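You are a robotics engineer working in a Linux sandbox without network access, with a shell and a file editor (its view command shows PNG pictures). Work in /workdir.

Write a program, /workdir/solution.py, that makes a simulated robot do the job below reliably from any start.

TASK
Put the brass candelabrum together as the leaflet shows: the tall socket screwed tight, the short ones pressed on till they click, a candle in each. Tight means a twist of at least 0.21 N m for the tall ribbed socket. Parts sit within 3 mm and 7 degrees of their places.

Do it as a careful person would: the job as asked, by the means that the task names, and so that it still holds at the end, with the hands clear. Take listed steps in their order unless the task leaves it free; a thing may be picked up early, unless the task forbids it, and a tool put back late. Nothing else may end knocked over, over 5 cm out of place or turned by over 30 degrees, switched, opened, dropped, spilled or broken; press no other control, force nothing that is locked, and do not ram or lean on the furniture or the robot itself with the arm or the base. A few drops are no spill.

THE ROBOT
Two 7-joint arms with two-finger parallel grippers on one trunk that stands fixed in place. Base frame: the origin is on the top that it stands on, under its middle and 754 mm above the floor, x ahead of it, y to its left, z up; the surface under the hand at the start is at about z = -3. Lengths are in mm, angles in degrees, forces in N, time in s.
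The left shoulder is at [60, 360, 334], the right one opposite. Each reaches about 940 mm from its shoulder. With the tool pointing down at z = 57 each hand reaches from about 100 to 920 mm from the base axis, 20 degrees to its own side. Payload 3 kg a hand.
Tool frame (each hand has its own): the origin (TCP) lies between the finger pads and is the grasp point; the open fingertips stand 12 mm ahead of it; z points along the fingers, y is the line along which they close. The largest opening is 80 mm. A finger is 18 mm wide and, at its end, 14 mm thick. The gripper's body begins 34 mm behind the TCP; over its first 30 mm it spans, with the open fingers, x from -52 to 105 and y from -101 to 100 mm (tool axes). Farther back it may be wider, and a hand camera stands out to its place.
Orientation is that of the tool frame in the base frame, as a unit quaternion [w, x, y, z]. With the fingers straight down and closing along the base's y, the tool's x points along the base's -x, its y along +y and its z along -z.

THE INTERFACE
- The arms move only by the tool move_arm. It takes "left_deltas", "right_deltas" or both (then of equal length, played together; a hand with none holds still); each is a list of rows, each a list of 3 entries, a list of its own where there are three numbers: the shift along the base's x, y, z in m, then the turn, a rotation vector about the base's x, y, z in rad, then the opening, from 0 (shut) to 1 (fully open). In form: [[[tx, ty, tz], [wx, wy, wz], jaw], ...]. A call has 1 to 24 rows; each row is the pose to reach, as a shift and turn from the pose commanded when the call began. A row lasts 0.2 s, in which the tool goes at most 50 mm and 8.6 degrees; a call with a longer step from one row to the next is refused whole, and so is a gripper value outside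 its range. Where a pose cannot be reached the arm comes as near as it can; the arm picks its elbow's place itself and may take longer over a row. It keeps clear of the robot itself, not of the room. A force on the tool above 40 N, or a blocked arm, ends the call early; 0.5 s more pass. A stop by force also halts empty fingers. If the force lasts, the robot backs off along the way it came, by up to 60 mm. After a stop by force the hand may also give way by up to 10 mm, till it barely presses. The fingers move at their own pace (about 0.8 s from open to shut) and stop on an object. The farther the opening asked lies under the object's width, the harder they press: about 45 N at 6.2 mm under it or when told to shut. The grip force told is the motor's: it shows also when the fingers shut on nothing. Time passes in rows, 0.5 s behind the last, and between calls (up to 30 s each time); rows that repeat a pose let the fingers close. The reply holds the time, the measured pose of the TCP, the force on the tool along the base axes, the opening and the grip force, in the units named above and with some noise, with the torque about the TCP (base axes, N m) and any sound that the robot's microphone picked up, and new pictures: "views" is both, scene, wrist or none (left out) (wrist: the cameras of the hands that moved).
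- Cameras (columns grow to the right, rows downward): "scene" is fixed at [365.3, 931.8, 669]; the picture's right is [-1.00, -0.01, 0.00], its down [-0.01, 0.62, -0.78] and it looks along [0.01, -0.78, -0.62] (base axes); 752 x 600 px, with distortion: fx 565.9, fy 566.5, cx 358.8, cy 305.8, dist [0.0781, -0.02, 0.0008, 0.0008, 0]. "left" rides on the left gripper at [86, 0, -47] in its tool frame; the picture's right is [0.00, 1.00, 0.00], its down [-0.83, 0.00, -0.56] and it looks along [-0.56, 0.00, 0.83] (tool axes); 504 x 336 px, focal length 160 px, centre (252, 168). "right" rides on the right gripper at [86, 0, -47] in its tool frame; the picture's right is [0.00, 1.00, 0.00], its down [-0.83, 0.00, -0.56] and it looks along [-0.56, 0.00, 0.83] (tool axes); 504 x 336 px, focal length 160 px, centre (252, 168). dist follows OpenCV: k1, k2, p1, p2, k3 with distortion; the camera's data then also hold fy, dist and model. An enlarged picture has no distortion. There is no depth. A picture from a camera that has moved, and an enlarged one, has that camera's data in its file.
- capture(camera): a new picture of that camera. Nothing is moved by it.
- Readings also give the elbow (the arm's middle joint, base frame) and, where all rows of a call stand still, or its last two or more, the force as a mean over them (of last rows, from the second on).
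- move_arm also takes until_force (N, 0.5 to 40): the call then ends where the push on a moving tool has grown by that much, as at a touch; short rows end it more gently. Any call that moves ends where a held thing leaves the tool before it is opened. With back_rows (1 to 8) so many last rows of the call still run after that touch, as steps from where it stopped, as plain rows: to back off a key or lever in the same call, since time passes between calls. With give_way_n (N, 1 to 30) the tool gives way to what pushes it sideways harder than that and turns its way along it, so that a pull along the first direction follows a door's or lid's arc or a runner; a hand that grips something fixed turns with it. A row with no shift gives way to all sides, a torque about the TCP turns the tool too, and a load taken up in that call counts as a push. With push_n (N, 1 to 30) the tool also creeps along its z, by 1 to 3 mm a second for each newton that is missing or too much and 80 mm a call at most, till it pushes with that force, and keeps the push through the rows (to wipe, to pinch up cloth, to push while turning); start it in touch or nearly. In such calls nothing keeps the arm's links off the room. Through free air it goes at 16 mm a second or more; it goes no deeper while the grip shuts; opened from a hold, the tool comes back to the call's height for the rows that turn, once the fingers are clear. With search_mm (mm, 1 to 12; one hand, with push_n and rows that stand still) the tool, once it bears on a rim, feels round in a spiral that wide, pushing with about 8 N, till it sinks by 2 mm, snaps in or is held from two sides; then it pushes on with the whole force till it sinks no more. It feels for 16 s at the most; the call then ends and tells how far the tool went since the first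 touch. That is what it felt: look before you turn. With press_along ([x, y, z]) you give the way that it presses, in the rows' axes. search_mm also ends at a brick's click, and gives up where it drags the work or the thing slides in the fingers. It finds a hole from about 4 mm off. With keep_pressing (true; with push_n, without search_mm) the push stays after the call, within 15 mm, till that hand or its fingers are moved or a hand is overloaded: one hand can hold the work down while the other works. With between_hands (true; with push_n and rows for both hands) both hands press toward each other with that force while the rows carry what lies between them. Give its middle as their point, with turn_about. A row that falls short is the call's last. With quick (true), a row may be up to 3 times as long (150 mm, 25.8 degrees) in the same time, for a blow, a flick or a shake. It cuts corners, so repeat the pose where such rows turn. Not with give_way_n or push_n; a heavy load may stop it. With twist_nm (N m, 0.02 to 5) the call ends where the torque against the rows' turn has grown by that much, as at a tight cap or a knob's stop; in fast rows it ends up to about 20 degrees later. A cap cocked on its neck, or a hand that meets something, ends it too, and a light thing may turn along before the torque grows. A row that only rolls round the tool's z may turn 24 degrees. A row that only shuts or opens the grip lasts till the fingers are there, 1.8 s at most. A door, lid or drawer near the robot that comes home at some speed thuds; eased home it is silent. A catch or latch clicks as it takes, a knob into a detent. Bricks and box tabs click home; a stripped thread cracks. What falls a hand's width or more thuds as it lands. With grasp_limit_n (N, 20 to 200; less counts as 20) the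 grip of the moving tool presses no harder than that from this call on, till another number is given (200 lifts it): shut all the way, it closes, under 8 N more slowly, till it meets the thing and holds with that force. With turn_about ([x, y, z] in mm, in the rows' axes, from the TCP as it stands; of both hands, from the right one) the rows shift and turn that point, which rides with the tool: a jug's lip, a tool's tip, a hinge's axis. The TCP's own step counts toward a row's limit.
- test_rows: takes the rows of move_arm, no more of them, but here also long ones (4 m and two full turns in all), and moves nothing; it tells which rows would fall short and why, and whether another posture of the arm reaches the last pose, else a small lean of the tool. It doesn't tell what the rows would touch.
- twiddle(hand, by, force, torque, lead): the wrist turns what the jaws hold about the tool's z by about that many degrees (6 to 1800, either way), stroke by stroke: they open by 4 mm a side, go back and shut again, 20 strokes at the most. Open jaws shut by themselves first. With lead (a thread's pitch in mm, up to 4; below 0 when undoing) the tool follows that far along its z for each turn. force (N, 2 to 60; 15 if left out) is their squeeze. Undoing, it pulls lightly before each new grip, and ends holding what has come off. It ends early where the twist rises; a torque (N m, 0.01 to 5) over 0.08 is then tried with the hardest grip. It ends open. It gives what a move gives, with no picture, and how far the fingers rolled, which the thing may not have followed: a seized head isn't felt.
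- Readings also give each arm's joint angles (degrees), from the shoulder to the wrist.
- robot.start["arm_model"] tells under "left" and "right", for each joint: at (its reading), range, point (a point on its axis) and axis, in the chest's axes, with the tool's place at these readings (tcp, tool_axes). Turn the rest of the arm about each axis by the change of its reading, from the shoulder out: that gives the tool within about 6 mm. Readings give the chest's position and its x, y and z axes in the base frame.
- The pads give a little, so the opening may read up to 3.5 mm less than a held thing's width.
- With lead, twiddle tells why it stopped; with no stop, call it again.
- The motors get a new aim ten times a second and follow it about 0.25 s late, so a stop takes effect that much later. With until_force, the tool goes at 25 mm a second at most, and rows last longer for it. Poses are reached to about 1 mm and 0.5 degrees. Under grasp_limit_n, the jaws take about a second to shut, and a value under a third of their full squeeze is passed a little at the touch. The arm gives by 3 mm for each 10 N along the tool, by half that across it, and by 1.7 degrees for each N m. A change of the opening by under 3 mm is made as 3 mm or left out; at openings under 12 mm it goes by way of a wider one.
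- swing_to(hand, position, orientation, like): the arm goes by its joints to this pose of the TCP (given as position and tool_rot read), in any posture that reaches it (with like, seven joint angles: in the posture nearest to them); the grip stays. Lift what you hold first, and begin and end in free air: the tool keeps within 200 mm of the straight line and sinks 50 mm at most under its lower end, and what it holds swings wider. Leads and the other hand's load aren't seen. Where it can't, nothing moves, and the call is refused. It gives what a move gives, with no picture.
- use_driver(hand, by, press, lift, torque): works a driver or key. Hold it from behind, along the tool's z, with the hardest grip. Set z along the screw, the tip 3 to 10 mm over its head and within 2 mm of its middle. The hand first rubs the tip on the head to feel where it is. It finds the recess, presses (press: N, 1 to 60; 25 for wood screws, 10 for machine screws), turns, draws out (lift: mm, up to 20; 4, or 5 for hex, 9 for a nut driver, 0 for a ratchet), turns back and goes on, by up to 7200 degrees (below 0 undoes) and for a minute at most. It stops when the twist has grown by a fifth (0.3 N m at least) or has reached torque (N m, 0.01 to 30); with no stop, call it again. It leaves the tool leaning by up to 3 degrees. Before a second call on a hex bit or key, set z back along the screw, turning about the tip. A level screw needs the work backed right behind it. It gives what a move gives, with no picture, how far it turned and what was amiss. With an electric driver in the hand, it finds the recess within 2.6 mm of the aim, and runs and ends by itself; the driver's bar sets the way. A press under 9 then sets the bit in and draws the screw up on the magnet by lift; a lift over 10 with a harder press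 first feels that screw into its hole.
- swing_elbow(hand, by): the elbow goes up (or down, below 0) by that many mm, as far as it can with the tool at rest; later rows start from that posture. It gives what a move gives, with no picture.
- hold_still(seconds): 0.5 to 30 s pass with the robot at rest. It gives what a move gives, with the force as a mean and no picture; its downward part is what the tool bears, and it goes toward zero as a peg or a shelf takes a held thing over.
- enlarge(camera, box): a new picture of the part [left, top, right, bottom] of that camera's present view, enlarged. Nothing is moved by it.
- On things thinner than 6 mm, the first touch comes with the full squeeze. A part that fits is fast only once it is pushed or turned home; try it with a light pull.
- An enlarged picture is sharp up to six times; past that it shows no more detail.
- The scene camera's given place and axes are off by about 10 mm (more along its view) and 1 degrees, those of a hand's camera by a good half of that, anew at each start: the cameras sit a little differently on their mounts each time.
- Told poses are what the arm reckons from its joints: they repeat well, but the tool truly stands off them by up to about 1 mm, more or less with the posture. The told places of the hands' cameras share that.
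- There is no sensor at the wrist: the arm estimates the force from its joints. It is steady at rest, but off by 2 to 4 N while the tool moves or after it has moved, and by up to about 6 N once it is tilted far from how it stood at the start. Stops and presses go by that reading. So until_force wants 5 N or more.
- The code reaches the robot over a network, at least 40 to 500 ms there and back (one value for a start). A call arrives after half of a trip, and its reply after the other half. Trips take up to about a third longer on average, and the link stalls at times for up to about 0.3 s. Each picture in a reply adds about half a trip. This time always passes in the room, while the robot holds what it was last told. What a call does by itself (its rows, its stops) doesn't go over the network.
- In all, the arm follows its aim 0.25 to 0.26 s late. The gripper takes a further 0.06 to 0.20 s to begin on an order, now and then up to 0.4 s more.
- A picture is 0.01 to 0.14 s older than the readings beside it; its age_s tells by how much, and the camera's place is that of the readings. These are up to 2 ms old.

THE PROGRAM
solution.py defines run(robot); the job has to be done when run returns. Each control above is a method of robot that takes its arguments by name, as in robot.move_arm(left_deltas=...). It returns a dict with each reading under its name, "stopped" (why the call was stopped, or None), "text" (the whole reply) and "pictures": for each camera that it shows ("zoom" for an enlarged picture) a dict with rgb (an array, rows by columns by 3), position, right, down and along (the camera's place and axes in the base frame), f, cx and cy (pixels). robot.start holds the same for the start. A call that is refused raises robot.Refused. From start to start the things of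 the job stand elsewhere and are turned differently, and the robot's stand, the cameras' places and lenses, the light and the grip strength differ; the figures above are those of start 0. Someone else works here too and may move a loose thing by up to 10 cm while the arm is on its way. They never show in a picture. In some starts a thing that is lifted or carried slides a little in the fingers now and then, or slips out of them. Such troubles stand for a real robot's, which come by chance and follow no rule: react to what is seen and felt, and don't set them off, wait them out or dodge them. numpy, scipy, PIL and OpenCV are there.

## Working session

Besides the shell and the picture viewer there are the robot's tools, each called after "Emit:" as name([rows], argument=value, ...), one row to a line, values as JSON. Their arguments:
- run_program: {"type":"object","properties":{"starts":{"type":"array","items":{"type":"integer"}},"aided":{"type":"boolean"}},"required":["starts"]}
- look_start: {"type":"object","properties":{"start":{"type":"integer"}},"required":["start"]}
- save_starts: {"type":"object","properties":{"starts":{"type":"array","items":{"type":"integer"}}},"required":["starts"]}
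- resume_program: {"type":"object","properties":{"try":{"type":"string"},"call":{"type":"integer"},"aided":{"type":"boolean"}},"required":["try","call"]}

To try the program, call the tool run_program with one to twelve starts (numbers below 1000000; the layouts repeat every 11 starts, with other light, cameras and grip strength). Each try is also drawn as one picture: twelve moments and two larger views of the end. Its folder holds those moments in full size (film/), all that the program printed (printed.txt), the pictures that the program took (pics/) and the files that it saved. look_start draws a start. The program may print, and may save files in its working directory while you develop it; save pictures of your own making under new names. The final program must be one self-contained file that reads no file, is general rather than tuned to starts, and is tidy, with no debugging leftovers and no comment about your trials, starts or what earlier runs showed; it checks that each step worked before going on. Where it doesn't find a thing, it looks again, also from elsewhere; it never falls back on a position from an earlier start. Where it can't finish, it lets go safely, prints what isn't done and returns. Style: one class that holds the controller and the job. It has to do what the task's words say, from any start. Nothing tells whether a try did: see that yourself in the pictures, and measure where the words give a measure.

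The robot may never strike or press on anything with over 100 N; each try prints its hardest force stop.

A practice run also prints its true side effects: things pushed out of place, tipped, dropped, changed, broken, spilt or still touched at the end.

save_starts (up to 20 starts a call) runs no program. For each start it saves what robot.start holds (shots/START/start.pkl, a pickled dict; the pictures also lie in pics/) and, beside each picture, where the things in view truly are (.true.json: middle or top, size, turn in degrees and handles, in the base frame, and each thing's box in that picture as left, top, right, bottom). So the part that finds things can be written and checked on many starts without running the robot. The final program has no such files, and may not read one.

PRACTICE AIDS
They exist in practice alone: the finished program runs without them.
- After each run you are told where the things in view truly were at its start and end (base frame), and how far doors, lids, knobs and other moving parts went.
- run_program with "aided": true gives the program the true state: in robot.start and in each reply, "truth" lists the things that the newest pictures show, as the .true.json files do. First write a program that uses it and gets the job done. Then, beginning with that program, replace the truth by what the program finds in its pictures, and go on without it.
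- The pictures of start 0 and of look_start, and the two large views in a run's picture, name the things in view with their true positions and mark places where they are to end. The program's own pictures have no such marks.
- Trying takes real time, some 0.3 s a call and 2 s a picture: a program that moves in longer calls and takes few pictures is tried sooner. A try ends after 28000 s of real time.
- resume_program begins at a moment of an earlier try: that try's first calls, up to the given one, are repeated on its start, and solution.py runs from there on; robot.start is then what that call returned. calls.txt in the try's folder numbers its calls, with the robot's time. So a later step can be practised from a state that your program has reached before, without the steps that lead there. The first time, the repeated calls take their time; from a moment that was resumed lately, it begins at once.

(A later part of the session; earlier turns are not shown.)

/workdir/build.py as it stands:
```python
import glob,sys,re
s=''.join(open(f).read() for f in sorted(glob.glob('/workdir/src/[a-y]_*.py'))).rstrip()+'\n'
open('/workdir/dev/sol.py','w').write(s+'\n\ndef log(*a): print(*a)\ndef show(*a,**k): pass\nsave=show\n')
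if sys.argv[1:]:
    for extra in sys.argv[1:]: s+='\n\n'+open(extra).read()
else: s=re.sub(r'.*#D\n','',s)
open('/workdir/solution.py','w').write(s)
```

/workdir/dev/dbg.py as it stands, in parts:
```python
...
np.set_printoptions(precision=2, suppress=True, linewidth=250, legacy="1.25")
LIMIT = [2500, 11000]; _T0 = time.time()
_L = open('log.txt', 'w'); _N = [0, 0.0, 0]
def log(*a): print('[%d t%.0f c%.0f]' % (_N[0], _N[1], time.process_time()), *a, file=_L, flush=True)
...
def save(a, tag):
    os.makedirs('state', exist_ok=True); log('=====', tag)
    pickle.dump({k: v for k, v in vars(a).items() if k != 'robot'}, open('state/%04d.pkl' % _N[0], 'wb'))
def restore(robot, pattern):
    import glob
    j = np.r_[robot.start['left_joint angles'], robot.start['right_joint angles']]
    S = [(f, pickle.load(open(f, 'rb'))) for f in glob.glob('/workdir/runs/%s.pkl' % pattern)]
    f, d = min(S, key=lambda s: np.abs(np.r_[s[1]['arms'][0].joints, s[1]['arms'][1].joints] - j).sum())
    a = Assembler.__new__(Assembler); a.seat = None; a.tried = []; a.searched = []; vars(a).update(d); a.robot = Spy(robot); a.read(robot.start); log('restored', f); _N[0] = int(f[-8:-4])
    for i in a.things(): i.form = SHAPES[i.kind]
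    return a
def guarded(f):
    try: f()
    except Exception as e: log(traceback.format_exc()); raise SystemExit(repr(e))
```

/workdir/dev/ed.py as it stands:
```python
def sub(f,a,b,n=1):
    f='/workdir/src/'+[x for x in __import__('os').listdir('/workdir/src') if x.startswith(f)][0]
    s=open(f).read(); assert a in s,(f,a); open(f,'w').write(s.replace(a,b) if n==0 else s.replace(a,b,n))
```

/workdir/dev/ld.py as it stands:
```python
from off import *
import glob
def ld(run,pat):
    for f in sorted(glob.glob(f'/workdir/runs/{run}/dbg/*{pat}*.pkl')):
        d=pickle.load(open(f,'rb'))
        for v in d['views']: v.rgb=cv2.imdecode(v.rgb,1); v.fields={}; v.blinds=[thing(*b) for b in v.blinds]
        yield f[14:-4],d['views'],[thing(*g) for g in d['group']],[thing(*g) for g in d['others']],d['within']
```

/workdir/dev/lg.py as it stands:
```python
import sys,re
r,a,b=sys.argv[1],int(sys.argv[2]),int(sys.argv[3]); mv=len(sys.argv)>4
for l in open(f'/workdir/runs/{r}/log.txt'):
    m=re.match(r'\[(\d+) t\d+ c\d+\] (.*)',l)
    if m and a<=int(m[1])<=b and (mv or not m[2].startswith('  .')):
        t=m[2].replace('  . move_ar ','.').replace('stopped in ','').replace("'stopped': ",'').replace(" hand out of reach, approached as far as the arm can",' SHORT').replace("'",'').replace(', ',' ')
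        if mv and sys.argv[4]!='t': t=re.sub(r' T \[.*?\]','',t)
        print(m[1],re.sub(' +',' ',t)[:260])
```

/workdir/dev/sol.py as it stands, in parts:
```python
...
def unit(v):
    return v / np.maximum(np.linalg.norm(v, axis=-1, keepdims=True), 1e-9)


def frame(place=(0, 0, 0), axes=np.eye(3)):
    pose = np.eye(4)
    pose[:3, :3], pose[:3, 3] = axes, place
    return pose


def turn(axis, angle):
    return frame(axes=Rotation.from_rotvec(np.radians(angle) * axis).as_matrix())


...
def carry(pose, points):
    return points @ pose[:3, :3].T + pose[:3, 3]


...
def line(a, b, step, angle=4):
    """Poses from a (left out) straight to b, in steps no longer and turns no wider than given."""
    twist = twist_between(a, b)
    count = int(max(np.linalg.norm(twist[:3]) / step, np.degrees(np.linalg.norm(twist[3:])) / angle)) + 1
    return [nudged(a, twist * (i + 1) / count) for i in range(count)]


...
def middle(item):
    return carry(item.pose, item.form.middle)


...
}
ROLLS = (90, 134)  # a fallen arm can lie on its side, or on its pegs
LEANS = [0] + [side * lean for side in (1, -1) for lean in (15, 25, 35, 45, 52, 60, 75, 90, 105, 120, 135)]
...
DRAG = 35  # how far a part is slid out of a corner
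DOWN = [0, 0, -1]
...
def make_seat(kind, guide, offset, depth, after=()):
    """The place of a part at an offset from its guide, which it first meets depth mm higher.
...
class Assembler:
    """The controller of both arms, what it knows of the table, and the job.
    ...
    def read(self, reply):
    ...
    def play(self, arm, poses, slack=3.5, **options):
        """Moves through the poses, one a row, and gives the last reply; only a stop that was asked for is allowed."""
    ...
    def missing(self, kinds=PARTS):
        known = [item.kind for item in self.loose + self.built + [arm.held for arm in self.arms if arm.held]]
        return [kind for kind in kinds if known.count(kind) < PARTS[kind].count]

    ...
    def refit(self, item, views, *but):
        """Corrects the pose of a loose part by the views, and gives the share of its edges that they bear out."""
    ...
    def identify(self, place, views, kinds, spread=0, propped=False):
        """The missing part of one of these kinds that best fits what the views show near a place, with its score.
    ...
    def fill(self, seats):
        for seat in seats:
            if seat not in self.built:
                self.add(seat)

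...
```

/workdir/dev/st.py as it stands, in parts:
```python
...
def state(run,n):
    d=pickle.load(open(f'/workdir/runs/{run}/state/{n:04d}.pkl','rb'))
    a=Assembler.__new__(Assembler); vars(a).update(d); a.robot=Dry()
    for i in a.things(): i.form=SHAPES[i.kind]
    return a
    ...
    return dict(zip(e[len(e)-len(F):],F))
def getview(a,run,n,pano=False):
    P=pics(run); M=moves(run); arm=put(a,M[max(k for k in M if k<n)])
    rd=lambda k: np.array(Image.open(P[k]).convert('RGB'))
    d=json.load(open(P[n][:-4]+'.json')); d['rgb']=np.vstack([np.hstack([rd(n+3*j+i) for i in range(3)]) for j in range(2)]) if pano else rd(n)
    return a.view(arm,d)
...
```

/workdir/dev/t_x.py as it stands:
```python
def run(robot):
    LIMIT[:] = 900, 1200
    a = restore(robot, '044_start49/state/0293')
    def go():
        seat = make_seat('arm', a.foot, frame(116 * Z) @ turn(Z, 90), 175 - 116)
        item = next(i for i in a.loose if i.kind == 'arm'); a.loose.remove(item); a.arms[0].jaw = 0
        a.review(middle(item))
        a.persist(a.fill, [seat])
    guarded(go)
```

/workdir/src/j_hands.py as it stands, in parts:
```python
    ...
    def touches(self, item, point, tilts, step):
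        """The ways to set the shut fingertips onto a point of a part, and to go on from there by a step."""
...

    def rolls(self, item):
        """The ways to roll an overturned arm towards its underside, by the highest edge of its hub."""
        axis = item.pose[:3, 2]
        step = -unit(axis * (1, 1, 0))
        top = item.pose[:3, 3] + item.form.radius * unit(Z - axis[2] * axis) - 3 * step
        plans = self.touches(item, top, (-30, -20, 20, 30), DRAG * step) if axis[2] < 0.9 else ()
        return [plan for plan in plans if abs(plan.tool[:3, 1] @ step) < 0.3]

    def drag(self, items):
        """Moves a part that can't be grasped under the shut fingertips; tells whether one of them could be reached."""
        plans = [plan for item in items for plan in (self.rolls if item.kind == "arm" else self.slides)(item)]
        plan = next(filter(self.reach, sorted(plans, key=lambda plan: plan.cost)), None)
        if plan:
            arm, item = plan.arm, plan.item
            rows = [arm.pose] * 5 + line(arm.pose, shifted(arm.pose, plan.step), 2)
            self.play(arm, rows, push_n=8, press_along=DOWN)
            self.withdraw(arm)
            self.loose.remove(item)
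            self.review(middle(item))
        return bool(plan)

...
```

Emit:
resume_program(try="044_start49", call=302, aided=true)

```text
start 49: the program crashed; ended at 877 s after 125 calls; force stops 0; side effects: none; picture: runs/045_start49/film.png
truly, at the start (base frame, mm): candelabrum foot middle [365.0, 78.0, 78.0], turned 157.0 degrees; tall column middle [241.0, 575.0, 25.0], turned 125.0 degrees; curved arm middle [477.0, 358.0, 15.0], turned -102.0 degrees; curved arm middle [398.0, 304.0, 15.0], turned 80.0 degrees; drip pan middle [428.0, 506.0, 5.0], turned -110.0 degrees; short candle middle [374.0, -86.0, 50.0], turned -102.0 degrees; drip pan middle [339.0, 337.0, 5.0], turned -102.0 degrees; short candle middle [363.0, -137.0, 50.0], turned -102.0 degrees; drip pan middle [269.0, 440.0, 5.0], turned 44.0 degrees; short candle middle [352.0, -188.0, 50.0], turned -102.0 degrees; drip pan middle [263.0, 359.0, 5.0], turned 39.0 degrees; short candle middle [342.0, -239.0, 50.0], turned -102.0 degrees; drip pan middle [95.0, -85.0, -5.0], turned 19.0 degrees; short candle middle [331.0, -289.0, 50.0], turned -102.0 degrees; tall ribbed socket middle [248.0, -84.0, 17.0], turned 166.0 degrees; short socket middle [273.0, -195.0, 15.0], turned -86.0 degrees
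truly, at the end (base frame, mm): candelabrum foot middle [365.0, 78.0, 78.0], turned 157.0 degrees; curved arm middle [541.0, 306.0, 11.0], turned -109.0 degrees; curved arm middle [365.0, 78.0, 105.0], turned -23.0 degrees; drip pan middle [428.0, 506.0, 5.0], turned -110.0 degrees; short candle middle [374.0, -86.0, 50.0], turned -102.0 degrees; drip pan middle [339.0, 337.0, 5.0], turned -102.0 degrees; short candle middle [363.0, -137.0, 50.0], turned -102.0 degrees; short candle middle [352.0, -188.0, 50.0], turned -102.0 degrees; drip pan middle [263.0, 359.0, 5.0], turned 39.0 degrees; short candle middle [342.0, -239.0, 50.0], turned -102.0 degrees; drip pan middle [95.0, -85.0, -5.0], turned 19.0 degrees; short candle middle [331.0, -289.0, 50.0], turned -102.0 degrees; short socket middle [273.0, -195.0, 15.0], turned -86.0 degrees; short socket middle [260.0, -278.0, 15.0], turned -76.0 degrees; short socket middle [218.0, -158.0, 15.0], turned 9.0 degrees; short socket middle [121.0, -220.0, 15.0], turned 168.0 degrees
time cap
```

```bash
cd /workdir; python3 dev/lg.py 045_start49 0 3100 | awk '!/identify/{print; next} {for(i=1;i<=NF;i++) if($i=="arm" && $(i+1)>0.42) print}' | cut -c1-150 | head -30; ls runs/045_start49/dbg/*.jpg; grep -v "  \. " runs/045_start49/log.txt | cut -d']' -f1 | awk '{print $1,$3}' | sort -u -k1,1 | tr '\n' ' '
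```

```text
0 {OPENBLAS_NUM_THREADS: 1 OMP_NUM_THREADS: 1}
0 restored /workdir/runs/044_start49/state/0293.pkl
317 identify [531.69 281.54 -1.26] arm 0.56 [539.23 306.1 11.89] [ 0.93 -0.31 -0.22] False
317 ===== arm
378 doubt [ 299. -108. 9.34] 0.57
390 doubt [308. 240. -1.26] 0.55
399 doubt [263. 243. -1.26] 0.51
408 doubt [269. 288. 8.74] 0.49
417 doubt [227. 264. -1.26] 0.46
runs/045_start49/dbg/0317_001_review.jpg
runs/045_start49/dbg/0344_002_review.jpg
runs/045_start49/dbg/0378_003_doubt.jpg
runs/045_start49/dbg/0390_004_doubt.jpg
runs/045_start49/dbg/0399_005_doubt.jpg
runs/045_start49/dbg/0408_006_doubt.jpg
runs/045_start49/dbg/0417_007_doubt.jpg
runs/045_start49/dbg/0417_008_review.jpg
[0 c0 [317 c2 [344 c122 [369 c263 [378 c425 [390 c435 [399 c458 [408 c480 [417 c501 
```

```bash
cd /workdir/dev; python3 - <<'E'
from ed import sub
sub('i_','''                log("accepted")  #D
                self.loose.append(item)
''','''                log("accepted")  #D
                self.loose.append(item)
                self.searched.pop()
''')
E
cd ..; sed -i 's/900, 1200/700, 900/' dev/t_x.py; python3 build.py dev/dbg.py dev/t_x.py
```

```text
(no output)
```

Emit:
resume_program(try="044_start49", call=302, aided=true)

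```text
start 49: the program crashed; ended at 895 s after 147 calls; force stops 0; side effects: none; picture: runs/046_start49/film.png
truly, at the start (base frame, mm): candelabrum foot middle [365.0, 78.0, 78.0], turned 157.0 degrees; tall column middle [241.0, 575.0, 25.0], turned 125.0 degrees; curved arm middle [477.0, 358.0, 15.0], turned -102.0 degrees; curved arm middle [398.0, 304.0, 15.0], turned 80.0 degrees; drip pan middle [428.0, 506.0, 5.0], turned -110.0 degrees; short candle middle [374.0, -86.0, 50.0], turned -102.0 degrees; drip pan middle [339.0, 337.0, 5.0], turned -102.0 degrees; short candle middle [363.0, -137.0, 50.0], turned -102.0 degrees; drip pan middle [269.0, 440.0, 5.0], turned 44.0 degrees; short candle middle [352.0, -188.0, 50.0], turned -102.0 degrees; drip pan middle [263.0, 359.0, 5.0], turned 39.0 degrees; short candle middle [342.0, -239.0, 50.0], turned -102.0 degrees; drip pan middle [95.0, -85.0, -5.0], turned 19.0 degrees; short candle middle [331.0, -289.0, 50.0], turned -102.0 degrees; tall ribbed socket middle [248.0, -84.0, 17.0], turned 166.0 degrees; short socket middle [273.0, -195.0, 15.0], turned -86.0 degrees
truly, at the end (base frame, mm): candelabrum foot middle [365.0, 78.0, 78.0], turned 157.0 degrees; tall column middle [366.0, 78.0, 55.0], turned 72.0 degrees; curved arm middle [541.0, 306.0, 11.0], turned -109.0 degrees; curved arm middle [365.0, 78.0, 105.0], turned -23.0 degrees; drip pan middle [428.0, 506.0, 5.0], turned -110.0 degrees; short candle middle [374.0, -86.0, 50.0], turned -102.0 degrees; drip pan middle [339.0, 337.0, 5.0], turned -102.0 degrees; short candle middle [363.0, -137.0, 50.0], turned -102.0 degrees; drip pan middle [269.0, 440.0, 5.0], turned 44.0 degrees; short candle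 middle [352.0, -188.0, 50.0], turned -102.0 degrees; drip pan middle [263.0, 359.0, 5.0], turned 39.0 degrees; short candle middle [342.0, -239.0, 50.0], turned -102.0 degrees; drip pan middle [95.0, -85.0, -5.0], turned 19.0 degrees; short candle middle [331.0, -289.0, 50.0], turned -102.0 degrees; tall ribbed socket middle [248.0, -84.0, 17.0], turned 166.0 degrees; short socket middle [273.0, -195.0, 15.0], turned -86.0 degrees
time cap
```

```bash
cd /workdir; python3 dev/lg.py 046_start49 0 330 | grep -v identify | head; cat > dev/t_x.py <<'E'
def run(robot):
    LIMIT[:] = 800, 1000
    a = restore(robot, '044_start49/state/0293'); a.searched = []
    old = Assembler.review
    def review(s, *k, **kw):
        old(s, *k, **kw)
        if s.missing(['arm']): save(s, 'lost'); raise SystemExit('arm not found')
    Assembler.review = review
    def go():
        seat = make_seat('arm', a.foot, frame(116 * Z) @ turn(Z, 90), 175 - 116)
        item = next(i for i in a.loose if i.kind == 'arm'); a.loose.remove(item); a.arms[0].jaw = 0
        a.review(middle(item))
        a.fill([seat])
    guarded(go)
E
python3 build.py dev/dbg.py dev/t_x.py
```

```text
0 {OPENBLAS_NUM_THREADS: 1 OMP_NUM_THREADS: 1}
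0 restored /workdir/runs/044_start49/state/0293.pkl
317 ===== arm
```

Emit:
resume_program(try="044_start49", call=302, aided=true)

```text
start 49: the program crashed; ended at 633 s after 43 calls; force stops 0; side effects: none; picture: runs/047_start49/film.png
truly, at the start (base frame, mm): candelabrum foot middle [365.0, 78.0, 78.0], turned 157.0 degrees; tall column middle [241.0, 575.0, 25.0], turned 125.0 degrees; curved arm middle [477.0, 358.0, 15.0], turned -102.0 degrees; curved arm middle [398.0, 304.0, 15.0], turned 80.0 degrees; drip pan middle [428.0, 506.0, 5.0], turned -110.0 degrees; short candle middle [374.0, -86.0, 50.0], turned -102.0 degrees; drip pan middle [339.0, 337.0, 5.0], turned -102.0 degrees; short candle middle [363.0, -137.0, 50.0], turned -102.0 degrees; drip pan middle [269.0, 440.0, 5.0], turned 44.0 degrees; short candle middle [352.0, -188.0, 50.0], turned -102.0 degrees; drip pan middle [263.0, 359.0, 5.0], turned 39.0 degrees; short candle middle [342.0, -239.0, 50.0], turned -102.0 degrees; drip pan middle [95.0, -85.0, -5.0], turned 19.0 degrees; short candle middle [331.0, -289.0, 50.0], turned -102.0 degrees; tall ribbed socket middle [248.0, -84.0, 17.0], turned 166.0 degrees; short socket middle [273.0, -195.0, 15.0], turned -86.0 degrees
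truly, at the end (base frame, mm): candelabrum foot middle [365.0, 78.0, 78.0], turned 157.0 degrees; tall column middle [366.0, 78.0, 55.0], turned 72.0 degrees; curved arm middle [541.0, 306.0, 11.0], turned -109.0 degrees; curved arm middle [365.0, 78.0, 105.0], turned -23.0 degrees; drip pan middle [428.0, 506.0, 5.0], turned -110.0 degrees; short candle middle [374.0, -86.0, 50.0], turned -102.0 degrees; drip pan middle [339.0, 337.0, 5.0], turned -102.0 degrees; short candle middle [363.0, -137.0, 50.0], turned -102.0 degrees; short candle middle [352.0, -188.0, 50.0], turned -102.0 degrees; drip pan middle [263.0, 359.0, 5.0], turned 39.0 degrees; short candle middle [342.0, -239.0, 50.0], turned -102.0 degrees; drip pan middle [95.0, -85.0, -5.0], turned 19.0 degrees; short candle middle [331.0, -289.0, 50.0], turned -102.0 degrees; tall ribbed socket middle [248.0, -84.0, 17.0], turned 166.0 degrees; short socket middle [273.0, -195.0, 15.0], turned -86.0 degrees; short socket middle [260.0, -278.0, 15.0], turned -76.0 degrees
arm not found
```

```bash
cd /workdir; python3 dev/lg.py 047_start49 0 3100 | awk '!/identify/||$1>317{print; next} {for(i=1;i<=NF;i++) if($i=="arm" && $(i+1)>0.42) print}' | cut -c1-150 | head -30; ls runs/047_start49/dbg/*.jpg
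```

```text
0 {OPENBLAS_NUM_THREADS: 1 OMP_NUM_THREADS: 1}
0 restored /workdir/runs/044_start49/state/0293.pkl
317 identify [531.69 281.54 -1.26] arm 0.57 [539.45 306.26 12.09] [ 0.93 -0.31 -0.22] False
326 doubt [539.45 306.26 12.09] 0.57
326 identify [539.45 306.26 12.09] arm 0.19 [525.95 306.26 5.75] [0. 0. 1.] False
326 identify [539.45 306.26 12.09] arm 0.60 [538.51 306.27 11.62] [ 0.94 -0.3 -0.18] True
336 ===== lost
runs/047_start49/dbg/0326_001_doubt.jpg
runs/047_start49/dbg/0336_002_review.jpg
```

```bash
cd /workdir/dev; python3 - <<'E'
from ed import sub
sub('i_','''            if item.score > 0.62 or item.score > 0.47 and self.refit(item, next(sights, [])) > 0.47:
''','''            if item.score > 0.62 or item.score > 0.47 and self.refit(item, next(sights, [])) + allowance(item) > 0.47:
''')
sub('i_','''            item.score += 0.1 * (item.kind == "arm")  # its thin tubes show only faint edges
            item.score -= 0.1 * (item.kind == "pan" and abs(item.pose[2, 2]) < 0.5)  # edgewise, it fits any line
''','''            item.score += allowance(item)
''')
sub('e_','''@lru_cache(None)
def grips(''','''def allowance(item):
    """What is added to a part's score: an arm's thin tubes show only faint edges, and a pan on edge fits any line."""
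    return 0.1 * (item.kind == "arm") - 0.1 * (item.kind == "pan" and abs(item.pose[2, 2]) < 0.5)


@lru_cache(None)
def grips(''')
E
cd ..; python3 build.py dev/dbg.py dev/t_x.py
```

```text
(no output)
```

Emit:
resume_program(try="044_start49", call=302, aided=true)

```text
start 49: the program crashed; ended at 1028 s after 244 calls; force stops 0; side effects: none; picture: runs/048_start49/film.png
truly, at the start (base frame, mm): candelabrum foot middle [365.0, 78.0, 78.0], turned 157.0 degrees; tall column middle [241.0, 575.0, 25.0], turned 125.0 degrees; curved arm middle [477.0, 358.0, 15.0], turned -102.0 degrees; curved arm middle [398.0, 304.0, 15.0], turned 80.0 degrees; drip pan middle [428.0, 506.0, 5.0], turned -110.0 degrees; short candle middle [374.0, -86.0, 50.0], turned -102.0 degrees; drip pan middle [339.0, 337.0, 5.0], turned -102.0 degrees; short candle middle [363.0, -137.0, 50.0], turned -102.0 degrees; drip pan middle [269.0, 440.0, 5.0], turned 44.0 degrees; short candle middle [352.0, -188.0, 50.0], turned -102.0 degrees; drip pan middle [263.0, 359.0, 5.0], turned 39.0 degrees; short candle middle [342.0, -239.0, 50.0], turned -102.0 degrees; drip pan middle [95.0, -85.0, -5.0], turned 19.0 degrees; short candle middle [331.0, -289.0, 50.0], turned -102.0 degrees; tall ribbed socket middle [248.0, -84.0, 17.0], turned 166.0 degrees; short socket middle [273.0, -195.0, 15.0], turned -86.0 degrees
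truly, at the end (base frame, mm): candelabrum foot middle [365.0, 78.0, 78.0], turned 157.0 degrees; tall column middle [366.0, 78.0, 55.0], turned 72.0 degrees; curved arm middle [550.0, 302.0, 7.0], turned -113.0 degrees; curved arm middle [365.0, 78.0, 105.0], turned -23.0 degrees; drip pan middle [428.0, 506.0, 5.0], turned -110.0 degrees; short candle middle [374.0, -86.0, 50.0], turned -102.0 degrees; drip pan middle [339.0, 337.0, 5.0], turned -102.0 degrees; short candle middle [363.0, -137.0, 50.0], turned -102.0 degrees; drip pan middle [269.0, 440.0, 5.0], turned 44.0 degrees; short candle middle [352.0, -188.0, 50.0], turned -102.0 degrees; drip pan middle [263.0, 359.0, 5.0], turned 39.0 degrees; short candle middle [342.0, -239.0, 50.0], turned -102.0 degrees; drip pan middle [95.0, -85.0, -5.0], turned 19.0 degrees; short candle middle [331.0, -289.0, 50.0], turned -102.0 degrees; tall ribbed socket middle [248.0, -84.0, 17.0], turned 166.0 degrees; short socket middle [273.0, -195.0, 15.0], turned -86.0 degrees
time cap
```

```bash
cd /workdir; python3 dev/lg.py 048_start49 327 3100 m | awk '!/identify/{print; next} {for(i=1;i<=NF;i++) if($i=="arm" && $(i+1)>0.42) print}' | grep -v -E "^[0-9]+ \.l [0-9]+ \[" | cut -c1-170 | head -50
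```

```text
336 accepted
336 ===== arm
336 plan arm left 2.0 [529.78 310.97 44.4 ] z [-0.48 0.13 -0.87] x [-0.84 0.22 0.5 ] lean 30 to [526.16 312.22 13.73] [ 0.94 -0.3 -0.16]
340 .l 6 {until_force: 12} [542.4 307.6 65.6] F [-1.2 0.0 1.3] o 0.0 18.8 [-14 33 23 116 -17 65 5] 
341 refit [ 0.71 -0.83 -0.49 0.03 0.14 -0.15]
343 .l 6 {until_force: 8} [530.2 310.7 44.3] F [-2.8 -0.8 -0.5] o 0.0 18.9 [-16 34 23 118 -19 62 6] 
344 .l 23 {push_n: 8 press_along: [0 0 -1]} [497.4 321.2 19.5] F [-1.4 -1.5 1.6] o 0.0 18.8 [-16 34 22 124 -21 56 7] 
369 identify [519.64 285.94 -1.26] arm 0.66 [549.82 303.01 8.57] [ 0.61 -0.19 -0.77] False
369 plan arm left 1.8 [553.9 302.12 45.02] z [-0.43 0.25 -0.87] x [-0.75 0.43 0.5 ] lean 30 to [540.85 305.85 19.92] [ 0.61 -0.19 -0.77]
373 .l 6 {until_force: 12} [562.4 296.9 62.8] F [-1.1 0.3 1.3] o 0.0 19.1 [ 29 35 -19 113 1 63 -21] 
374 refit [ 1.91 -0.26 -0.75 0.08 0.49 -0.31]
376 .l 6 {until_force: 8} [555.6 302.1 44.4] F [-2.5 1.3 0.9] o 0.0 19.4 [ 28 36 -19 113 2 61 -22] 
377 .l 23 {push_n: 8 press_along: [0 0 -1]} [523.7 313.0 41.9] F [-0.6 -0.1 7.2] o 0.0 18.9 [ 29 33 -19 121 0 57 -21] 
402 identify [530.42 281.82 -1.26] arm 0.58 [538.31 305.49 12.18] [ 0.92 -0.35 -0.2 ] False
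411 doubt [538.31 305.49 12.18] 0.58
411 identify [538.31 305.49 12.18] arm 0.61 [538.2 305.76 10.95] [ 0.91 -0.34 -0.22] True
420 accepted
420 plan arm left 2.4 [527.37 308.19 44.87] z [-0.48 0.13 -0.87] x [ 0.84 -0.22 -0.5 ] lean -30 to [523.81 309.75 14.2 ] [ 0.92 -0.35 -0.17]
424 .l 6 {until_force: 12} [541.0 305.8 69.2] F [-2.6 -0.2 -0.5] o 0.0 18.9 [ 9 30 -1 116 -3 64 -185] 
425 refit [ 0.08 0.45 -0.07 0.23 0.03 -0.14]
427 .l 8 {until_force: 8} [527.6 309.3 45.2] F [0.0 -1.8 -1.2] o 0.0 18.8 [ 9 31 -1 119 -4 60 -185] 
428 .l 23 {push_n: 8 press_along: [0 0 -1]} [495.7 320.9 15.6] F [-0.9 -2.6 3.1] o 0.0 18.6 [ 8 32 -1 125 -5 53 -184] 
453 identify [516.46 284.13 -1.26] arm 0.62 [549.33 301.76 9.46] [ 0.58 -0.21 -0.78] False
453 plan arm left 1.5 [553.58 300.01 45.85] z [-0.48 0.13 -0.87] x [-0.84 0.22 0.5 ] lean 30 to [540.74 304.93 21.02] [ 0.58 -0.21 -0.78]
457 .l 6 {until_force: 12} [563.3 297.9 63.0] F [-1.1 0.1 -0.5] o 0.0 18.8 [ 11 34 -3 111 -2 65 -6] 
458 refit [ 1.03 0.38 -1.74 -0.15 -0.37 -0.27]
460 .l 6 {until_force: 8} [553.9 300.2 44.0] F [-0.9 -2.9 1.8] o 0.0 19.2 [ 11 34 -3 113 -2 62 -6] 
461 .l 23 {push_n: 8 press_along: [0 0 -1]} [522.5 313.0 42.0] F [-0.8 -1.7 5.6] o 0.0 19.1 [ 11 31 -3 121 -3 58 -6] 
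486 identify [529.6 281.06 -1.26] arm 0.59 [538.55 305.47 11.85] [ 0.92 -0.35 -0.16] False
495 doubt [538.55 305.47 11.85] 0.59
495 identify [538.55 305.47 11.85] arm 0.62 [538.83 305.08 11.22] [ 0.92 -0.34 -0.2 ] True
504 accepted
504 plan arm left 1.5 [529.03 308.04 43.88] z [-0.48 0.13 -0.87] x [-0.84 0.22 0.5 ] lean 30 to [524.96 309.76 13.31] [ 0.92 -0.35 -0.2 ]
508 .l 6 {until_force: 12} [542.2 304.7 67.0] F [-1.0 -1.2 0.4] o 0.0 18.6 [ 25 32 -18 116 6 64 -12] 
509 refit [ 0.1 0.8 0.18 -0.18 -1.85 0.3 ]
511 .l 7 {until_force: 8} [528.8 309.3 44.2] F [-1.3 -0.9 2.8] o 0.0 18.9 [ 25 32 -17 120 7 57 -12] 
512 .l 23 {push_n: 8 press_along: [0 0 -1]} [496.6 321.7 26.1] F [-2.4 -2.5 0.5] o 0.0 18.8 [ 24 31 -17 127 7 52 -13] 
537 identify [518.68 284.41 -1.26] arm 0.58 [549.13 302.1 9.28] [ 0.57 -0.21 -0.79] False
```

```bash
cd /workdir/dev; python3 - <<'E'
from ed import sub
old=open('/workdir/src/j_hands.py').read()
old=old[old.index('    def rolls(self, item):'):old.index('    def drag(self, items):')]
sub('j_',old,'''    def rolls(self, item):
        """The ways to right a fallen arm by its hub: it is drawn off its pegs, and then pushed over from its side."""
        axis, radius = item.pose[:3, 2], item.form.radius
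        step = -unit(axis * (1, 1, 0))
        if axis[2] < -0.45:
            edge = item.pose[:3, 3] + radius * unit(Z - axis[2] * axis) - 3 * step
            plans = self.touches(item, edge, (-30, -20, 20, 30), DRAG * step)
        else:
            plans = self.touches(item, carry(item.pose, 8 * Z) + 7 * Z - 28 * step, [0], 48 * step + 7 * Z)
        return [plan for plan in plans if axis[2] < 0.9 and abs(plan.tool[:3, 1] @ step) < 0.14]

''')
sub('j_','''            self.play(arm, rows, push_n=8, press_along=DOWN)
''','''            self.play(arm, rows, **dict(until_force=12) if plan.step[2] else dict(push_n=8, press_along=DOWN))
''')
E
cd ..; cat > dev/t_x.py <<'E'
def run(robot):
    LIMIT[:] = 400, 500
    a = restore(robot, '048_start49/state/0336'); a.searched = []
    def review(s, *k, **kw): save(s, 'x'); raise SystemExit('done')
    Assembler.review = review
    guarded(lambda: a.drag([i for i in a.loose if i.kind == 'arm']))
E
python3 build.py dev/dbg.py dev/t_x.py; sed -n '330,350p' runs/048_start49/calls.txt | tr '\n' ';'
```

```text
330 599.7 s move_arm;331 600.1 s enlarge;332 600.8 s test_rows;333 602.9 s move_arm;334 603.4 s enlarge;335 605.1 s move_arm;336 618.3 s test_rows;337 624.0 s move_arm;338 626.8 s move_arm;339 627.3 s test_rows;340 628.8 s move_arm;341 629.2 s enlarge;342 629.8 s test_rows;343 632.0 s move_arm;344 632.4 s enlarge;345 634.1 s move_arm;346 635.3 s test_rows;347 638.7 s move_arm;348 639.1 s enlarge;349 642.9 s move_arm;350 643.4 s enlarge;
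```

Emit:
resume_program(try="044_start49", call=302, aided=true)

```text
start 49: the program crashed; ended at 563 s after 10 calls; force stops 0; side effects: none; picture: runs/049_start49/film.png
truly, at the start (base frame, mm): candelabrum foot middle [365.0, 78.0, 78.0], turned 157.0 degrees; tall column middle [241.0, 575.0, 25.0], turned 125.0 degrees; curved arm middle [477.0, 358.0, 15.0], turned -102.0 degrees; curved arm middle [398.0, 304.0, 15.0], turned 80.0 degrees; drip pan middle [428.0, 506.0, 5.0], turned -110.0 degrees; short candle middle [374.0, -86.0, 50.0], turned -102.0 degrees; drip pan middle [339.0, 337.0, 5.0], turned -102.0 degrees; short candle middle [363.0, -137.0, 50.0], turned -102.0 degrees; drip pan middle [269.0, 440.0, 5.0], turned 44.0 degrees; short candle middle [352.0, -188.0, 50.0], turned -102.0 degrees; drip pan middle [263.0, 359.0, 5.0], turned 39.0 degrees; short candle middle [342.0, -239.0, 50.0], turned -102.0 degrees; drip pan middle [95.0, -85.0, -5.0], turned 19.0 degrees; short candle middle [331.0, -289.0, 50.0], turned -102.0 degrees; tall ribbed socket middle [248.0, -84.0, 17.0], turned 166.0 degrees; short socket middle [273.0, -195.0, 15.0], turned -86.0 degrees
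truly, at the end (base frame, mm): candelabrum foot middle [365.0, 78.0, 78.0], turned 157.0 degrees; tall column middle [366.0, 78.0, 55.0], turned 72.0 degrees; curved arm middle [508.0, 320.0, 12.0], turned -103.0 degrees; curved arm middle [365.0, 78.0, 105.0], turned -23.0 degrees; drip pan middle [428.0, 506.0, 5.0], turned -110.0 degrees; short candle middle [374.0, -86.0, 50.0], turned -102.0 degrees; drip pan middle [339.0, 337.0, 5.0], turned -102.0 degrees; short candle middle [363.0, -137.0, 50.0], turned -102.0 degrees; drip pan middle [269.0, 440.0, 5.0], turned 44.0 degrees; short candle middle [352.0, -188.0, 50.0], turned -102.0 degrees; drip pan middle [263.0, 359.0, 5.0], turned 39.0 degrees; short candle middle [342.0, -239.0, 50.0], turned -102.0 degrees; drip pan middle [95.0, -85.0, -5.0], turned 19.0 degrees; short candle middle [331.0, -289.0, 50.0], turned -102.0 degrees; tall ribbed socket middle [248.0, -84.0, 17.0], turned 166.0 degrees; short socket middle [273.0, -195.0, 15.0], turned -86.0 degrees
done
```

```bash
cd /workdir; python3 dev/lg.py 049_start49 327 3100 m | cut -c1-200 | head -50
```

```text
336 plan arm left 2.0 [560.34 301.28 31.42] z [ 0. -0. -1.] x [-0.97 0.26 -0. ] lean 0 to [526.16 312.22 13.73] [ 0.94 -0.3 -0.16]
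338 .l 5 [572.5 349.9 102.9] F [-2.0 -1.5 -0.8] o 0.0 18.4 [ -8 17 8 135 -6 28 -9] 
340 .l 6 {until_force: 12} [560.9 301.0 56.6] F [0.4 0.2 0.4] o 0.0 19.1 [ -2 24 8 136 -9 21 -2] 
341 refit [ 0.88 -0.96 -0.57 -0.19 1.04 -0.69]
342 .l 1 [561.5 299.7 56.8] F [-1.1 -1.3 0.5] o 0.0 18.8 [ -4 24 9 134 -7 23 -4] 
343 .l 7 {until_force: 8} [561.5 301.0 31.1] F [-0.3 -2.1 0.4] o 0.0 18.9 [ -2 28 7 134 -9 20 -3] 
344 .l 24 {until_force: 12} [526.4 312.5 36.6] F [0.8 -2.1 1.7] o 0.0 19.7 [ -3 24 7 141 -9 17 -4] 
345 .l 6 {until_force: 12} [515.6 315.5 37.6] F [-0.5 -2.3 0.5] o 0.0 18.9 [ -4 22 7 143 -9 16 -4] 
346 .l 3 [515.5 315.0 57.7] F [-1.9 -1.1 0.6] o 0.0 18.5 [ -4 19 9 144 -8 19 -5] 
346 ===== x
```

```bash
cd /workdir; cat > dev/t_x.py <<'E'
def run(robot):
    LIMIT[:] = 500, 700
    a = restore(robot, '048_start49/state/0336'); a.searched = []
    old = Assembler.review; n = []
    def review(s, *k, **kw):
        old(s, *k, **kw); n.append(1); save(s, 'review')
        if s.missing(['arm']) or len(n) > 1: raise SystemExit('stop')
    Assembler.review = review
    guarded(lambda: a.fill([make_seat('arm', a.foot, frame(116 * Z) @ turn(Z, 90), 175 - 116)]))
E
python3 build.py dev/dbg.py dev/t_x.py
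```

```text
(no output)
```

Emit:
resume_program(try="044_start49", call=302, aided=true)

```text
start 49: the program crashed; ended at 584 s after 34 calls; force stops 0; side effects: none; picture: runs/050_start49/film.png
truly, at the start (base frame, mm): candelabrum foot middle [365.0, 78.0, 78.0], turned 157.0 degrees; tall column middle [241.0, 575.0, 25.0], turned 125.0 degrees; curved arm middle [477.0, 358.0, 15.0], turned -102.0 degrees; curved arm middle [398.0, 304.0, 15.0], turned 80.0 degrees; drip pan middle [428.0, 506.0, 5.0], turned -110.0 degrees; short candle middle [374.0, -86.0, 50.0], turned -102.0 degrees; drip pan middle [339.0, 337.0, 5.0], turned -102.0 degrees; short candle middle [363.0, -137.0, 50.0], turned -102.0 degrees; drip pan middle [269.0, 440.0, 5.0], turned 44.0 degrees; short candle middle [352.0, -188.0, 50.0], turned -102.0 degrees; drip pan middle [263.0, 359.0, 5.0], turned 39.0 degrees; short candle middle [342.0, -239.0, 50.0], turned -102.0 degrees; drip pan middle [95.0, -85.0, -5.0], turned 19.0 degrees; short candle middle [331.0, -289.0, 50.0], turned -102.0 degrees; tall ribbed socket middle [248.0, -84.0, 17.0], turned 166.0 degrees; short socket middle [273.0, -195.0, 15.0], turned -86.0 degrees
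truly, at the end (base frame, mm): candelabrum foot middle [365.0, 78.0, 78.0], turned 157.0 degrees; tall column middle [366.0, 78.0, 55.0], turned 72.0 degrees; curved arm middle [508.0, 319.0, 12.0], turned -103.0 degrees; curved arm middle [365.0, 78.0, 105.0], turned -23.0 degrees; drip pan middle [428.0, 506.0, 5.0], turned -110.0 degrees; short candle middle [374.0, -86.0, 50.0], turned -102.0 degrees; drip pan middle [339.0, 337.0, 5.0], turned -102.0 degrees; short candle middle [363.0, -137.0, 50.0], turned -102.0 degrees; drip pan middle [269.0, 440.0, 5.0], turned 44.0 degrees; short candle middle [352.0, -188.0, 50.0], turned -102.0 degrees; drip pan middle [263.0, 359.0, 5.0], turned 39.0 degrees; short candle middle [342.0, -239.0, 50.0], turned -102.0 degrees; drip pan middle [95.0, -85.0, -5.0], turned 19.0 degrees; short candle middle [331.0, -289.0, 50.0], turned -102.0 degrees; tall ribbed socket middle [248.0, -84.0, 17.0], turned 166.0 degrees; short socket middle [273.0, -195.0, 15.0], turned -86.0 degrees
stop
```

```bash
cd /workdir; python3 dev/lg.py 050_start49 327 3100 m | awk '!/identify/{print; next} {for(i=1;i<=NF;i++) if($i=="arm" && $(i+1)>0.42) print}' | grep -v -E "^[0-9]+ \.l [0-9]+ \[" | cut -c1-170 | head -50; ls runs/050_start49/dbg/*.jpg
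```

```text
336 ===== arm
336 plan arm left 2.0 [560.34 301.28 31.42] z [ 0. -0. -1.] x [-0.97 0.26 -0. ] lean 0 to [526.16 312.22 13.73] [ 0.94 -0.3 -0.16]
340 .l 6 {until_force: 12} [560.8 301.2 57.0] F [-0.3 0.4 2.0] o 0.0 19.1 [ -2 23 8 136 -9 22 -2] 
341 refit [ 0.8 -0.91 -0.26 -0.23 0.57 -0.57]
343 .l 7 {until_force: 8} [561.7 300.6 31.9] F [-1.1 -2.5 0.0] o 0.0 18.3 [ -2 28 7 134 -9 20 -2] 
344 .l 24 {until_force: 12} [526.8 312.1 36.8] F [0.4 -2.4 0.9] o 0.0 19.0 [ -3 23 7 141 -9 16 -3] 
345 .l 6 {until_force: 12} [516.4 315.4 39.1] F [-0.5 -1.9 1.0] o 0.0 19.1 [ -3 22 7 143 -9 16 -3] 
370 ===== review
runs/050_start49/dbg/0341_001_take_arm.jpg
runs/050_start49/dbg/0370_002_review.jpg
```

```bash
cd /workdir; python3 dev/lg.py 050_start49 346 3100 | cut -c1-120 | sort -k7 | awk '{for(i=1;i<=NF;i++) if($i=="arm" && $(i+1)>0.3) print}'; grep -n enlarge runs/050_start49/calls.txt | tail -18 | awk '{print $1}' | tr '\n' ' '; python3 -c "
import cv2; im=cv2.imread('runs/050_start49/dbg/0370_002_review.jpg'); cv2.imwrite('v/a.png',cv2.resize(im,None,fx=.5,fy=.5,interpolation=cv2.INTER_AREA))"
```

```text
370 identify [420.68 286. 8.74] arm 0.39 [384.2 247.21 11.62] [-0.17 -0.79 -0.59] False
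315:315 316:316 317:317 318:318 319:319 320:320 323:323 324:324 325:325 326:326 327:327 328:328 331:331 332:332 333:333 334:334 335:335 336:336 
```

View /workdir/v/a.png

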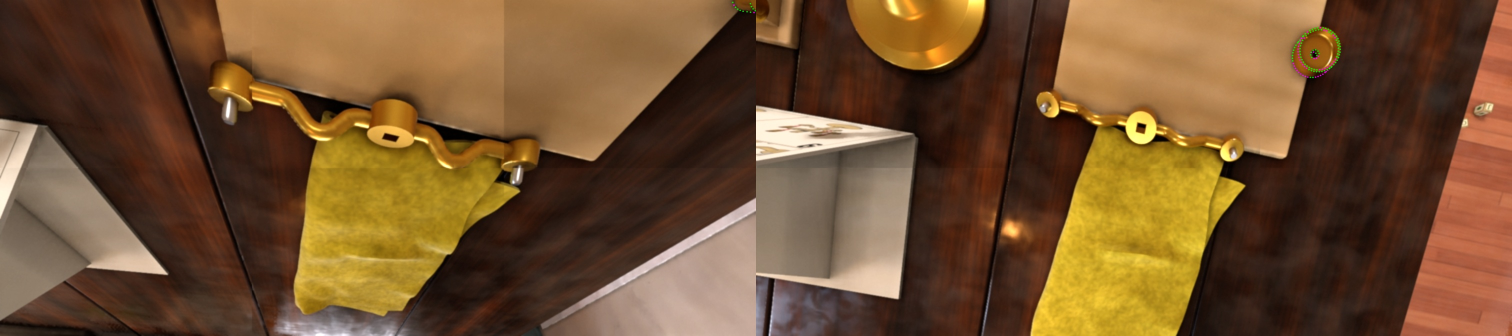

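```bash
cd /workdir/dev; python3 - <<'E'
from ed import sub
sub('e_','''ROLLS = (90, 134)  # a fallen arm can lie on its side, or on its pegs''','''ROLLS = (24, 95, 136)  # a fallen arm can lie across an edge, on its side or on its pegs''')
sub('j_','''        if axis[2] < -0.45:
            edge = item.pose[:3, 3] + radius * unit(Z - axis[2] * axis) - 3 * step
''','''        if abs(axis[2]) > 0.45:
            edge = hub + 8 * np.sign(axis[2]) * axis + item.form.radius * unit(Z - axis[2] * axis) - 3 * step
''')
sub('j_','''axis, radius = item.pose[:3, 2], item.form.radius''','''axis, hub = item.pose[:3, 2], carry(item.pose, 8 * Z)''')
sub('j_','''carry(item.pose, 8 * Z) + 7 * Z''','''hub + 7 * Z''')
sub('j_','''axis[2] < 0.9 and abs(plan''','''axis[2] < 0.99 and abs(plan''')
sub('j_','''it is drawn off its pegs, and then pushed over from its side.''','''from its side it is pushed over, else drawn by its top edge.''')
s=open('st.py').read().replace("def getview(a,run,n,pano=False):","def getview(a,run,n,pano=False,off=0):").replace("if k<n)","if k<n+off)"); open('st.py','w').write(s)
E
cd ..; python3 build.py dev/dbg.py; cd dev; cat > t28.py <<'E'
from st import *
a=state('050_start49',370)
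V=[getview(a,'050_start49',n,True,34) for n in (315,323,331)]
t=time.time(); it=a.identify(np.array((519.68,286,-1.26)),V,['arm'],52); print(time.time()-t)
a.loose.append(it)
seat=make_seat('arm', a.foot, frame(116 * Z) @ turn(Z, 90), 175 - 116)
for v in (1,25): print([round(p.cost,1) for p in a.plans([it],[seat.pose],0,15,v)])
print(len(a.rolls(it)))
E
timeout 300 python3 t28.py
```

```text
identify [519.68 286.    -1.26] arm 0.65 [507.71 319.66  12.61] [ 0.67 -0.15  0.72] False
20.34446883201599
[]
[]
4
```

```bash
cd /workdir; cat > dev/t_x.py <<'E'
def run(robot):
    LIMIT[:] = 800, 1000
    a = restore(robot, '048_start49/state/0336'); a.searched = []
    old = Assembler.review; n = []
    def review(s, *k, **kw):
        old(s, *k, **kw); n.append(1); save(s, 'review')
        if s.missing(['arm']) or len(n) > 3: raise SystemExit('stop')
    Assembler.review = review
    guarded(lambda: a.fill([make_seat('arm', a.foot, frame(116 * Z) @ turn(Z, 90), 175 - 116)]))
E
python3 build.py dev/dbg.py dev/t_x.py
```

```text
(no output)
```

Emit:
resume_program(try="044_start49", call=302, aided=true)

```text
start 49: the program ran to its end; ended at 744 s after 102 calls; force stops 0; side effects: none; picture: runs/051_start49/film.png
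truly, at the start (base frame, mm): candelabrum foot middle [365.0, 78.0, 78.0], turned 157.0 degrees; tall column middle [241.0, 575.0, 25.0], turned 125.0 degrees; curved arm middle [477.0, 358.0, 15.0], turned -102.0 degrees; curved arm middle [398.0, 304.0, 15.0], turned 80.0 degrees; drip pan middle [428.0, 506.0, 5.0], turned -110.0 degrees; short candle middle [374.0, -86.0, 50.0], turned -102.0 degrees; drip pan middle [339.0, 337.0, 5.0], turned -102.0 degrees; short candle middle [363.0, -137.0, 50.0], turned -102.0 degrees; drip pan middle [269.0, 440.0, 5.0], turned 44.0 degrees; short candle middle [352.0, -188.0, 50.0], turned -102.0 degrees; drip pan middle [263.0, 359.0, 5.0], turned 39.0 degrees; short candle middle [342.0, -239.0, 50.0], turned -102.0 degrees; drip pan middle [95.0, -85.0, -5.0], turned 19.0 degrees; short candle middle [331.0, -289.0, 50.0], turned -102.0 degrees; tall ribbed socket middle [248.0, -84.0, 17.0], turned 166.0 degrees; short socket middle [273.0, -195.0, 15.0], turned -86.0 degrees
truly, at the end (base frame, mm): candelabrum foot middle [365.0, 78.0, 78.0], turned 157.0 degrees; tall column middle [366.0, 78.0, 55.0], turned 72.0 degrees; curved arm middle [366.0, 78.0, 121.0], turned -114.0 degrees; curved arm middle [365.0, 78.0, 105.0], turned -23.0 degrees; drip pan middle [428.0, 506.0, 5.0], turned -110.0 degrees; short candle middle [374.0, -86.0, 50.0], turned -102.0 degrees; drip pan middle [339.0, 337.0, 5.0], turned -102.0 degrees; short candle middle [363.0, -137.0, 50.0], turned -102.0 degrees; short candle middle [352.0, -188.0, 50.0], turned -102.0 degrees; drip pan middle [263.0, 359.0, 5.0], turned 39.0 degrees; short candle middle [342.0, -239.0, 50.0], turned -102.0 degrees; drip pan middle [95.0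, -85.0, -5.0], turned 19.0 degrees; short candle middle [331.0, -289.0, 50.0], turned -102.0 degrees; tall ribbed socket middle [248.0, -84.0, 17.0], turned 166.0 degrees; short socket middle [273.0, -195.0, 15.0], turned -86.0 degrees; short socket middle [260.0, -278.0, 15.0], turned -76.0 degrees
```

```bash
cd /workdir; python3 dev/lg.py 051_start49 327 3100 m | awk '!/identify/{print; next} {for(i=1;i<=NF;i++) if($i=="arm" && $(i+1)>0.42) print}' | grep -v -E "^[0-9]+ \.l [0-9]+ \[" | cut -c1-170 | head -50
```

```text
336 ===== arm
336 plan arm left 2.0 [560.34 301.28 31.42] z [ 0. -0. -1.] x [-0.97 0.26 -0. ] lean 0 to [526.16 312.22 13.73] [ 0.94 -0.3 -0.16]
340 .l 6 {until_force: 12} [560.8 301.2 57.0] F [-0.3 0.4 2.0] o 0.0 19.1 [ -2 23 8 136 -9 22 -2] 
341 refit [ 0.8 -0.91 -0.26 -0.23 0.57 -0.57]
343 .l 7 {until_force: 8} [561.8 301.1 31.9] F [-1.3 -2.8 -0.1] o 0.0 18.3 [ -2 28 7 134 -9 20 -2] 
344 .l 24 {until_force: 12} [527.1 311.5 36.6] F [0.7 -2.2 0.8] o 0.0 19.0 [ -3 23 7 141 -9 17 -3] 
345 .l 6 {until_force: 12} [515.6 316.6 38.6] F [-0.4 -2.1 0.6] o 0.0 19.1 [ -3 22 7 143 -9 16 -3] 
370 identify [519.68 286. -1.26] arm 0.66 [507.48 318.86 12.68] [ 0.68 -0.15 0.72] False
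370 ===== review
370 plan arm left 2.3 [498.25 321. 39.55] z [-0.48 0.13 -0.87] x [-0.84 0.22 0.5 ] lean 30 to [497.51 321.09 2.04] [ 0.68 -0.15 0.72]
374 .l 6 {until_force: 12} [509.8 318.2 59.3] F [0.2 1.3 0.8] o 0.0 19.1 [ -4 28 11 123 -11 60 0] 
375 refit [ 0.3 0.24 -1.47 -0. 0.11 0.11]
377 .l 6 {until_force: 8} [497.9 321.7 38.3] F [-0.3 0.1 -0.8] o 0.0 18.7 [ -4 29 10 125 -11 57 0] 
378 .l 23 {push_n: 8 press_along: [0 0 -1]} [466.4 328.1 31.3] F [2.2 -2.5 8.4] o 0.0 18.9 [ -5 27 10 132 -12 52 0] 
403 identify [480.73 331.12 8.74] arm 0.60 [478.83 324.63 16.14] [ 0. -0. 1.] False
403 identify [486.73 298.12 8.74] arm 0.63 [478.83 324.62 16.14] [ 0. -0. 1.] False
403 ===== review
403 plan arm left 8.4 [478.83 324.62 16.89] z [-0. 0. -1.] x [0.6 0.8 0. ] lean 0 to [365.12 77.84 126.84] [0. 0. 1.]
407 .l 6 {until_force: 12} [478.6 325.6 55.5] F [0.1 -1.2 1.7] o 40.0 0.0 [ 10 15 -4 152 6 13 -126] 
408 refit [ 0.14 -1.06 -1.24 -0.01 0. -0.14]
410 .l 10 {until_force: 8} [479.7 323.3 16.1] F [-1.6 -1.9 1.5] o 40.0 0.0 [ 10 23 -3 149 9 8 -129] 
412 bring 9.4 [365.68 77.46 137.89] [ 0. -0. -1.] [ 0.75 0.67 -0. ]
416 .l 6 {until_force: 12} [366.3 78.0 193.2] F [-0.8 -0.2 -0.1] o 32.2 27.5 [ 32 -9 11 152 3 36 -98] 
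425 grip [0.64 0.6 0.4 ] [ 0.02 0.12 -0.11 -0.03 0.07 -0.36]
425 aim 0.77 [-0.3 0.14 -0.3 ]
425 aim 0.85 [-0.23 0.21 -0.19]
427 off [ 0.47 -0.35 47.21 -0.05 -0.13 0.15]
428 .l 24 {until_force: 7} [364.5 78.3 139.4] F [-2.7 -4.2 0.3] o 32.0 28.1 [ 32 -1 11 154 0 26 -97] 
429 .l 1 {until_force: 7} [364.6 78.2 136.9] F [-2.6 -3.9 -0.3] o 32.0 27.4 [ 32 0 11 154 0 26 -96] 
429 end [-0.33 -0.05 -0.69 -0.05 -0.13 0.04]
438 check arm 0.61 [-0.75 -0.13 -1.01 -0.09 -0.3 -0.59]
```

```bash
cd /workdir; for r in runs/039_*; do echo $r $(tail -1 $r/log.txt | cut -d']' -f1); done; sed -i 's/LIMIT = \[2500, 11000\]/LIMIT = [2200, 3600]/' dev/dbg.py; python3 build.py dev/dbg.py; cp -r src src_v52; cat dev/tr.sh
```

```text
runs/039_start44 [1358 t2038 c274
runs/039_start46 [1219 t2190 c234
runs/039_start47 [1101 t1680 c183
runs/039_start48 [1499 t1935 c552
runs/039_start49 [2899 t5844 c2913
runs/039_start50 [1251 t2253 c235
runs/039_start51 [1389 t2128 c267
runs/039_start52 [1456 t2298 c259
runs/039_start53 [1241 t2070 c205
runs/039_start54 [1811 t2589 c377
for d in /workdir/runs/$1_start*; do echo "$(basename $d): $(grep -h 'TROUBLE\|40 N limit\|make room' $d/log.txt | sed 's/ t[0-9]* c[0-9]*\]//; s/TROUBLE the //; s/   \. .*/ FORCE/; s/^\[//; s/ out of the hand//; s/is not where it was/gone/; s/does not sit in its place/nosit/' | tr '\n' ';' | cut -c1-600) end $(tail -1 $d/log.txt | cut -c1-18)"; done
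```

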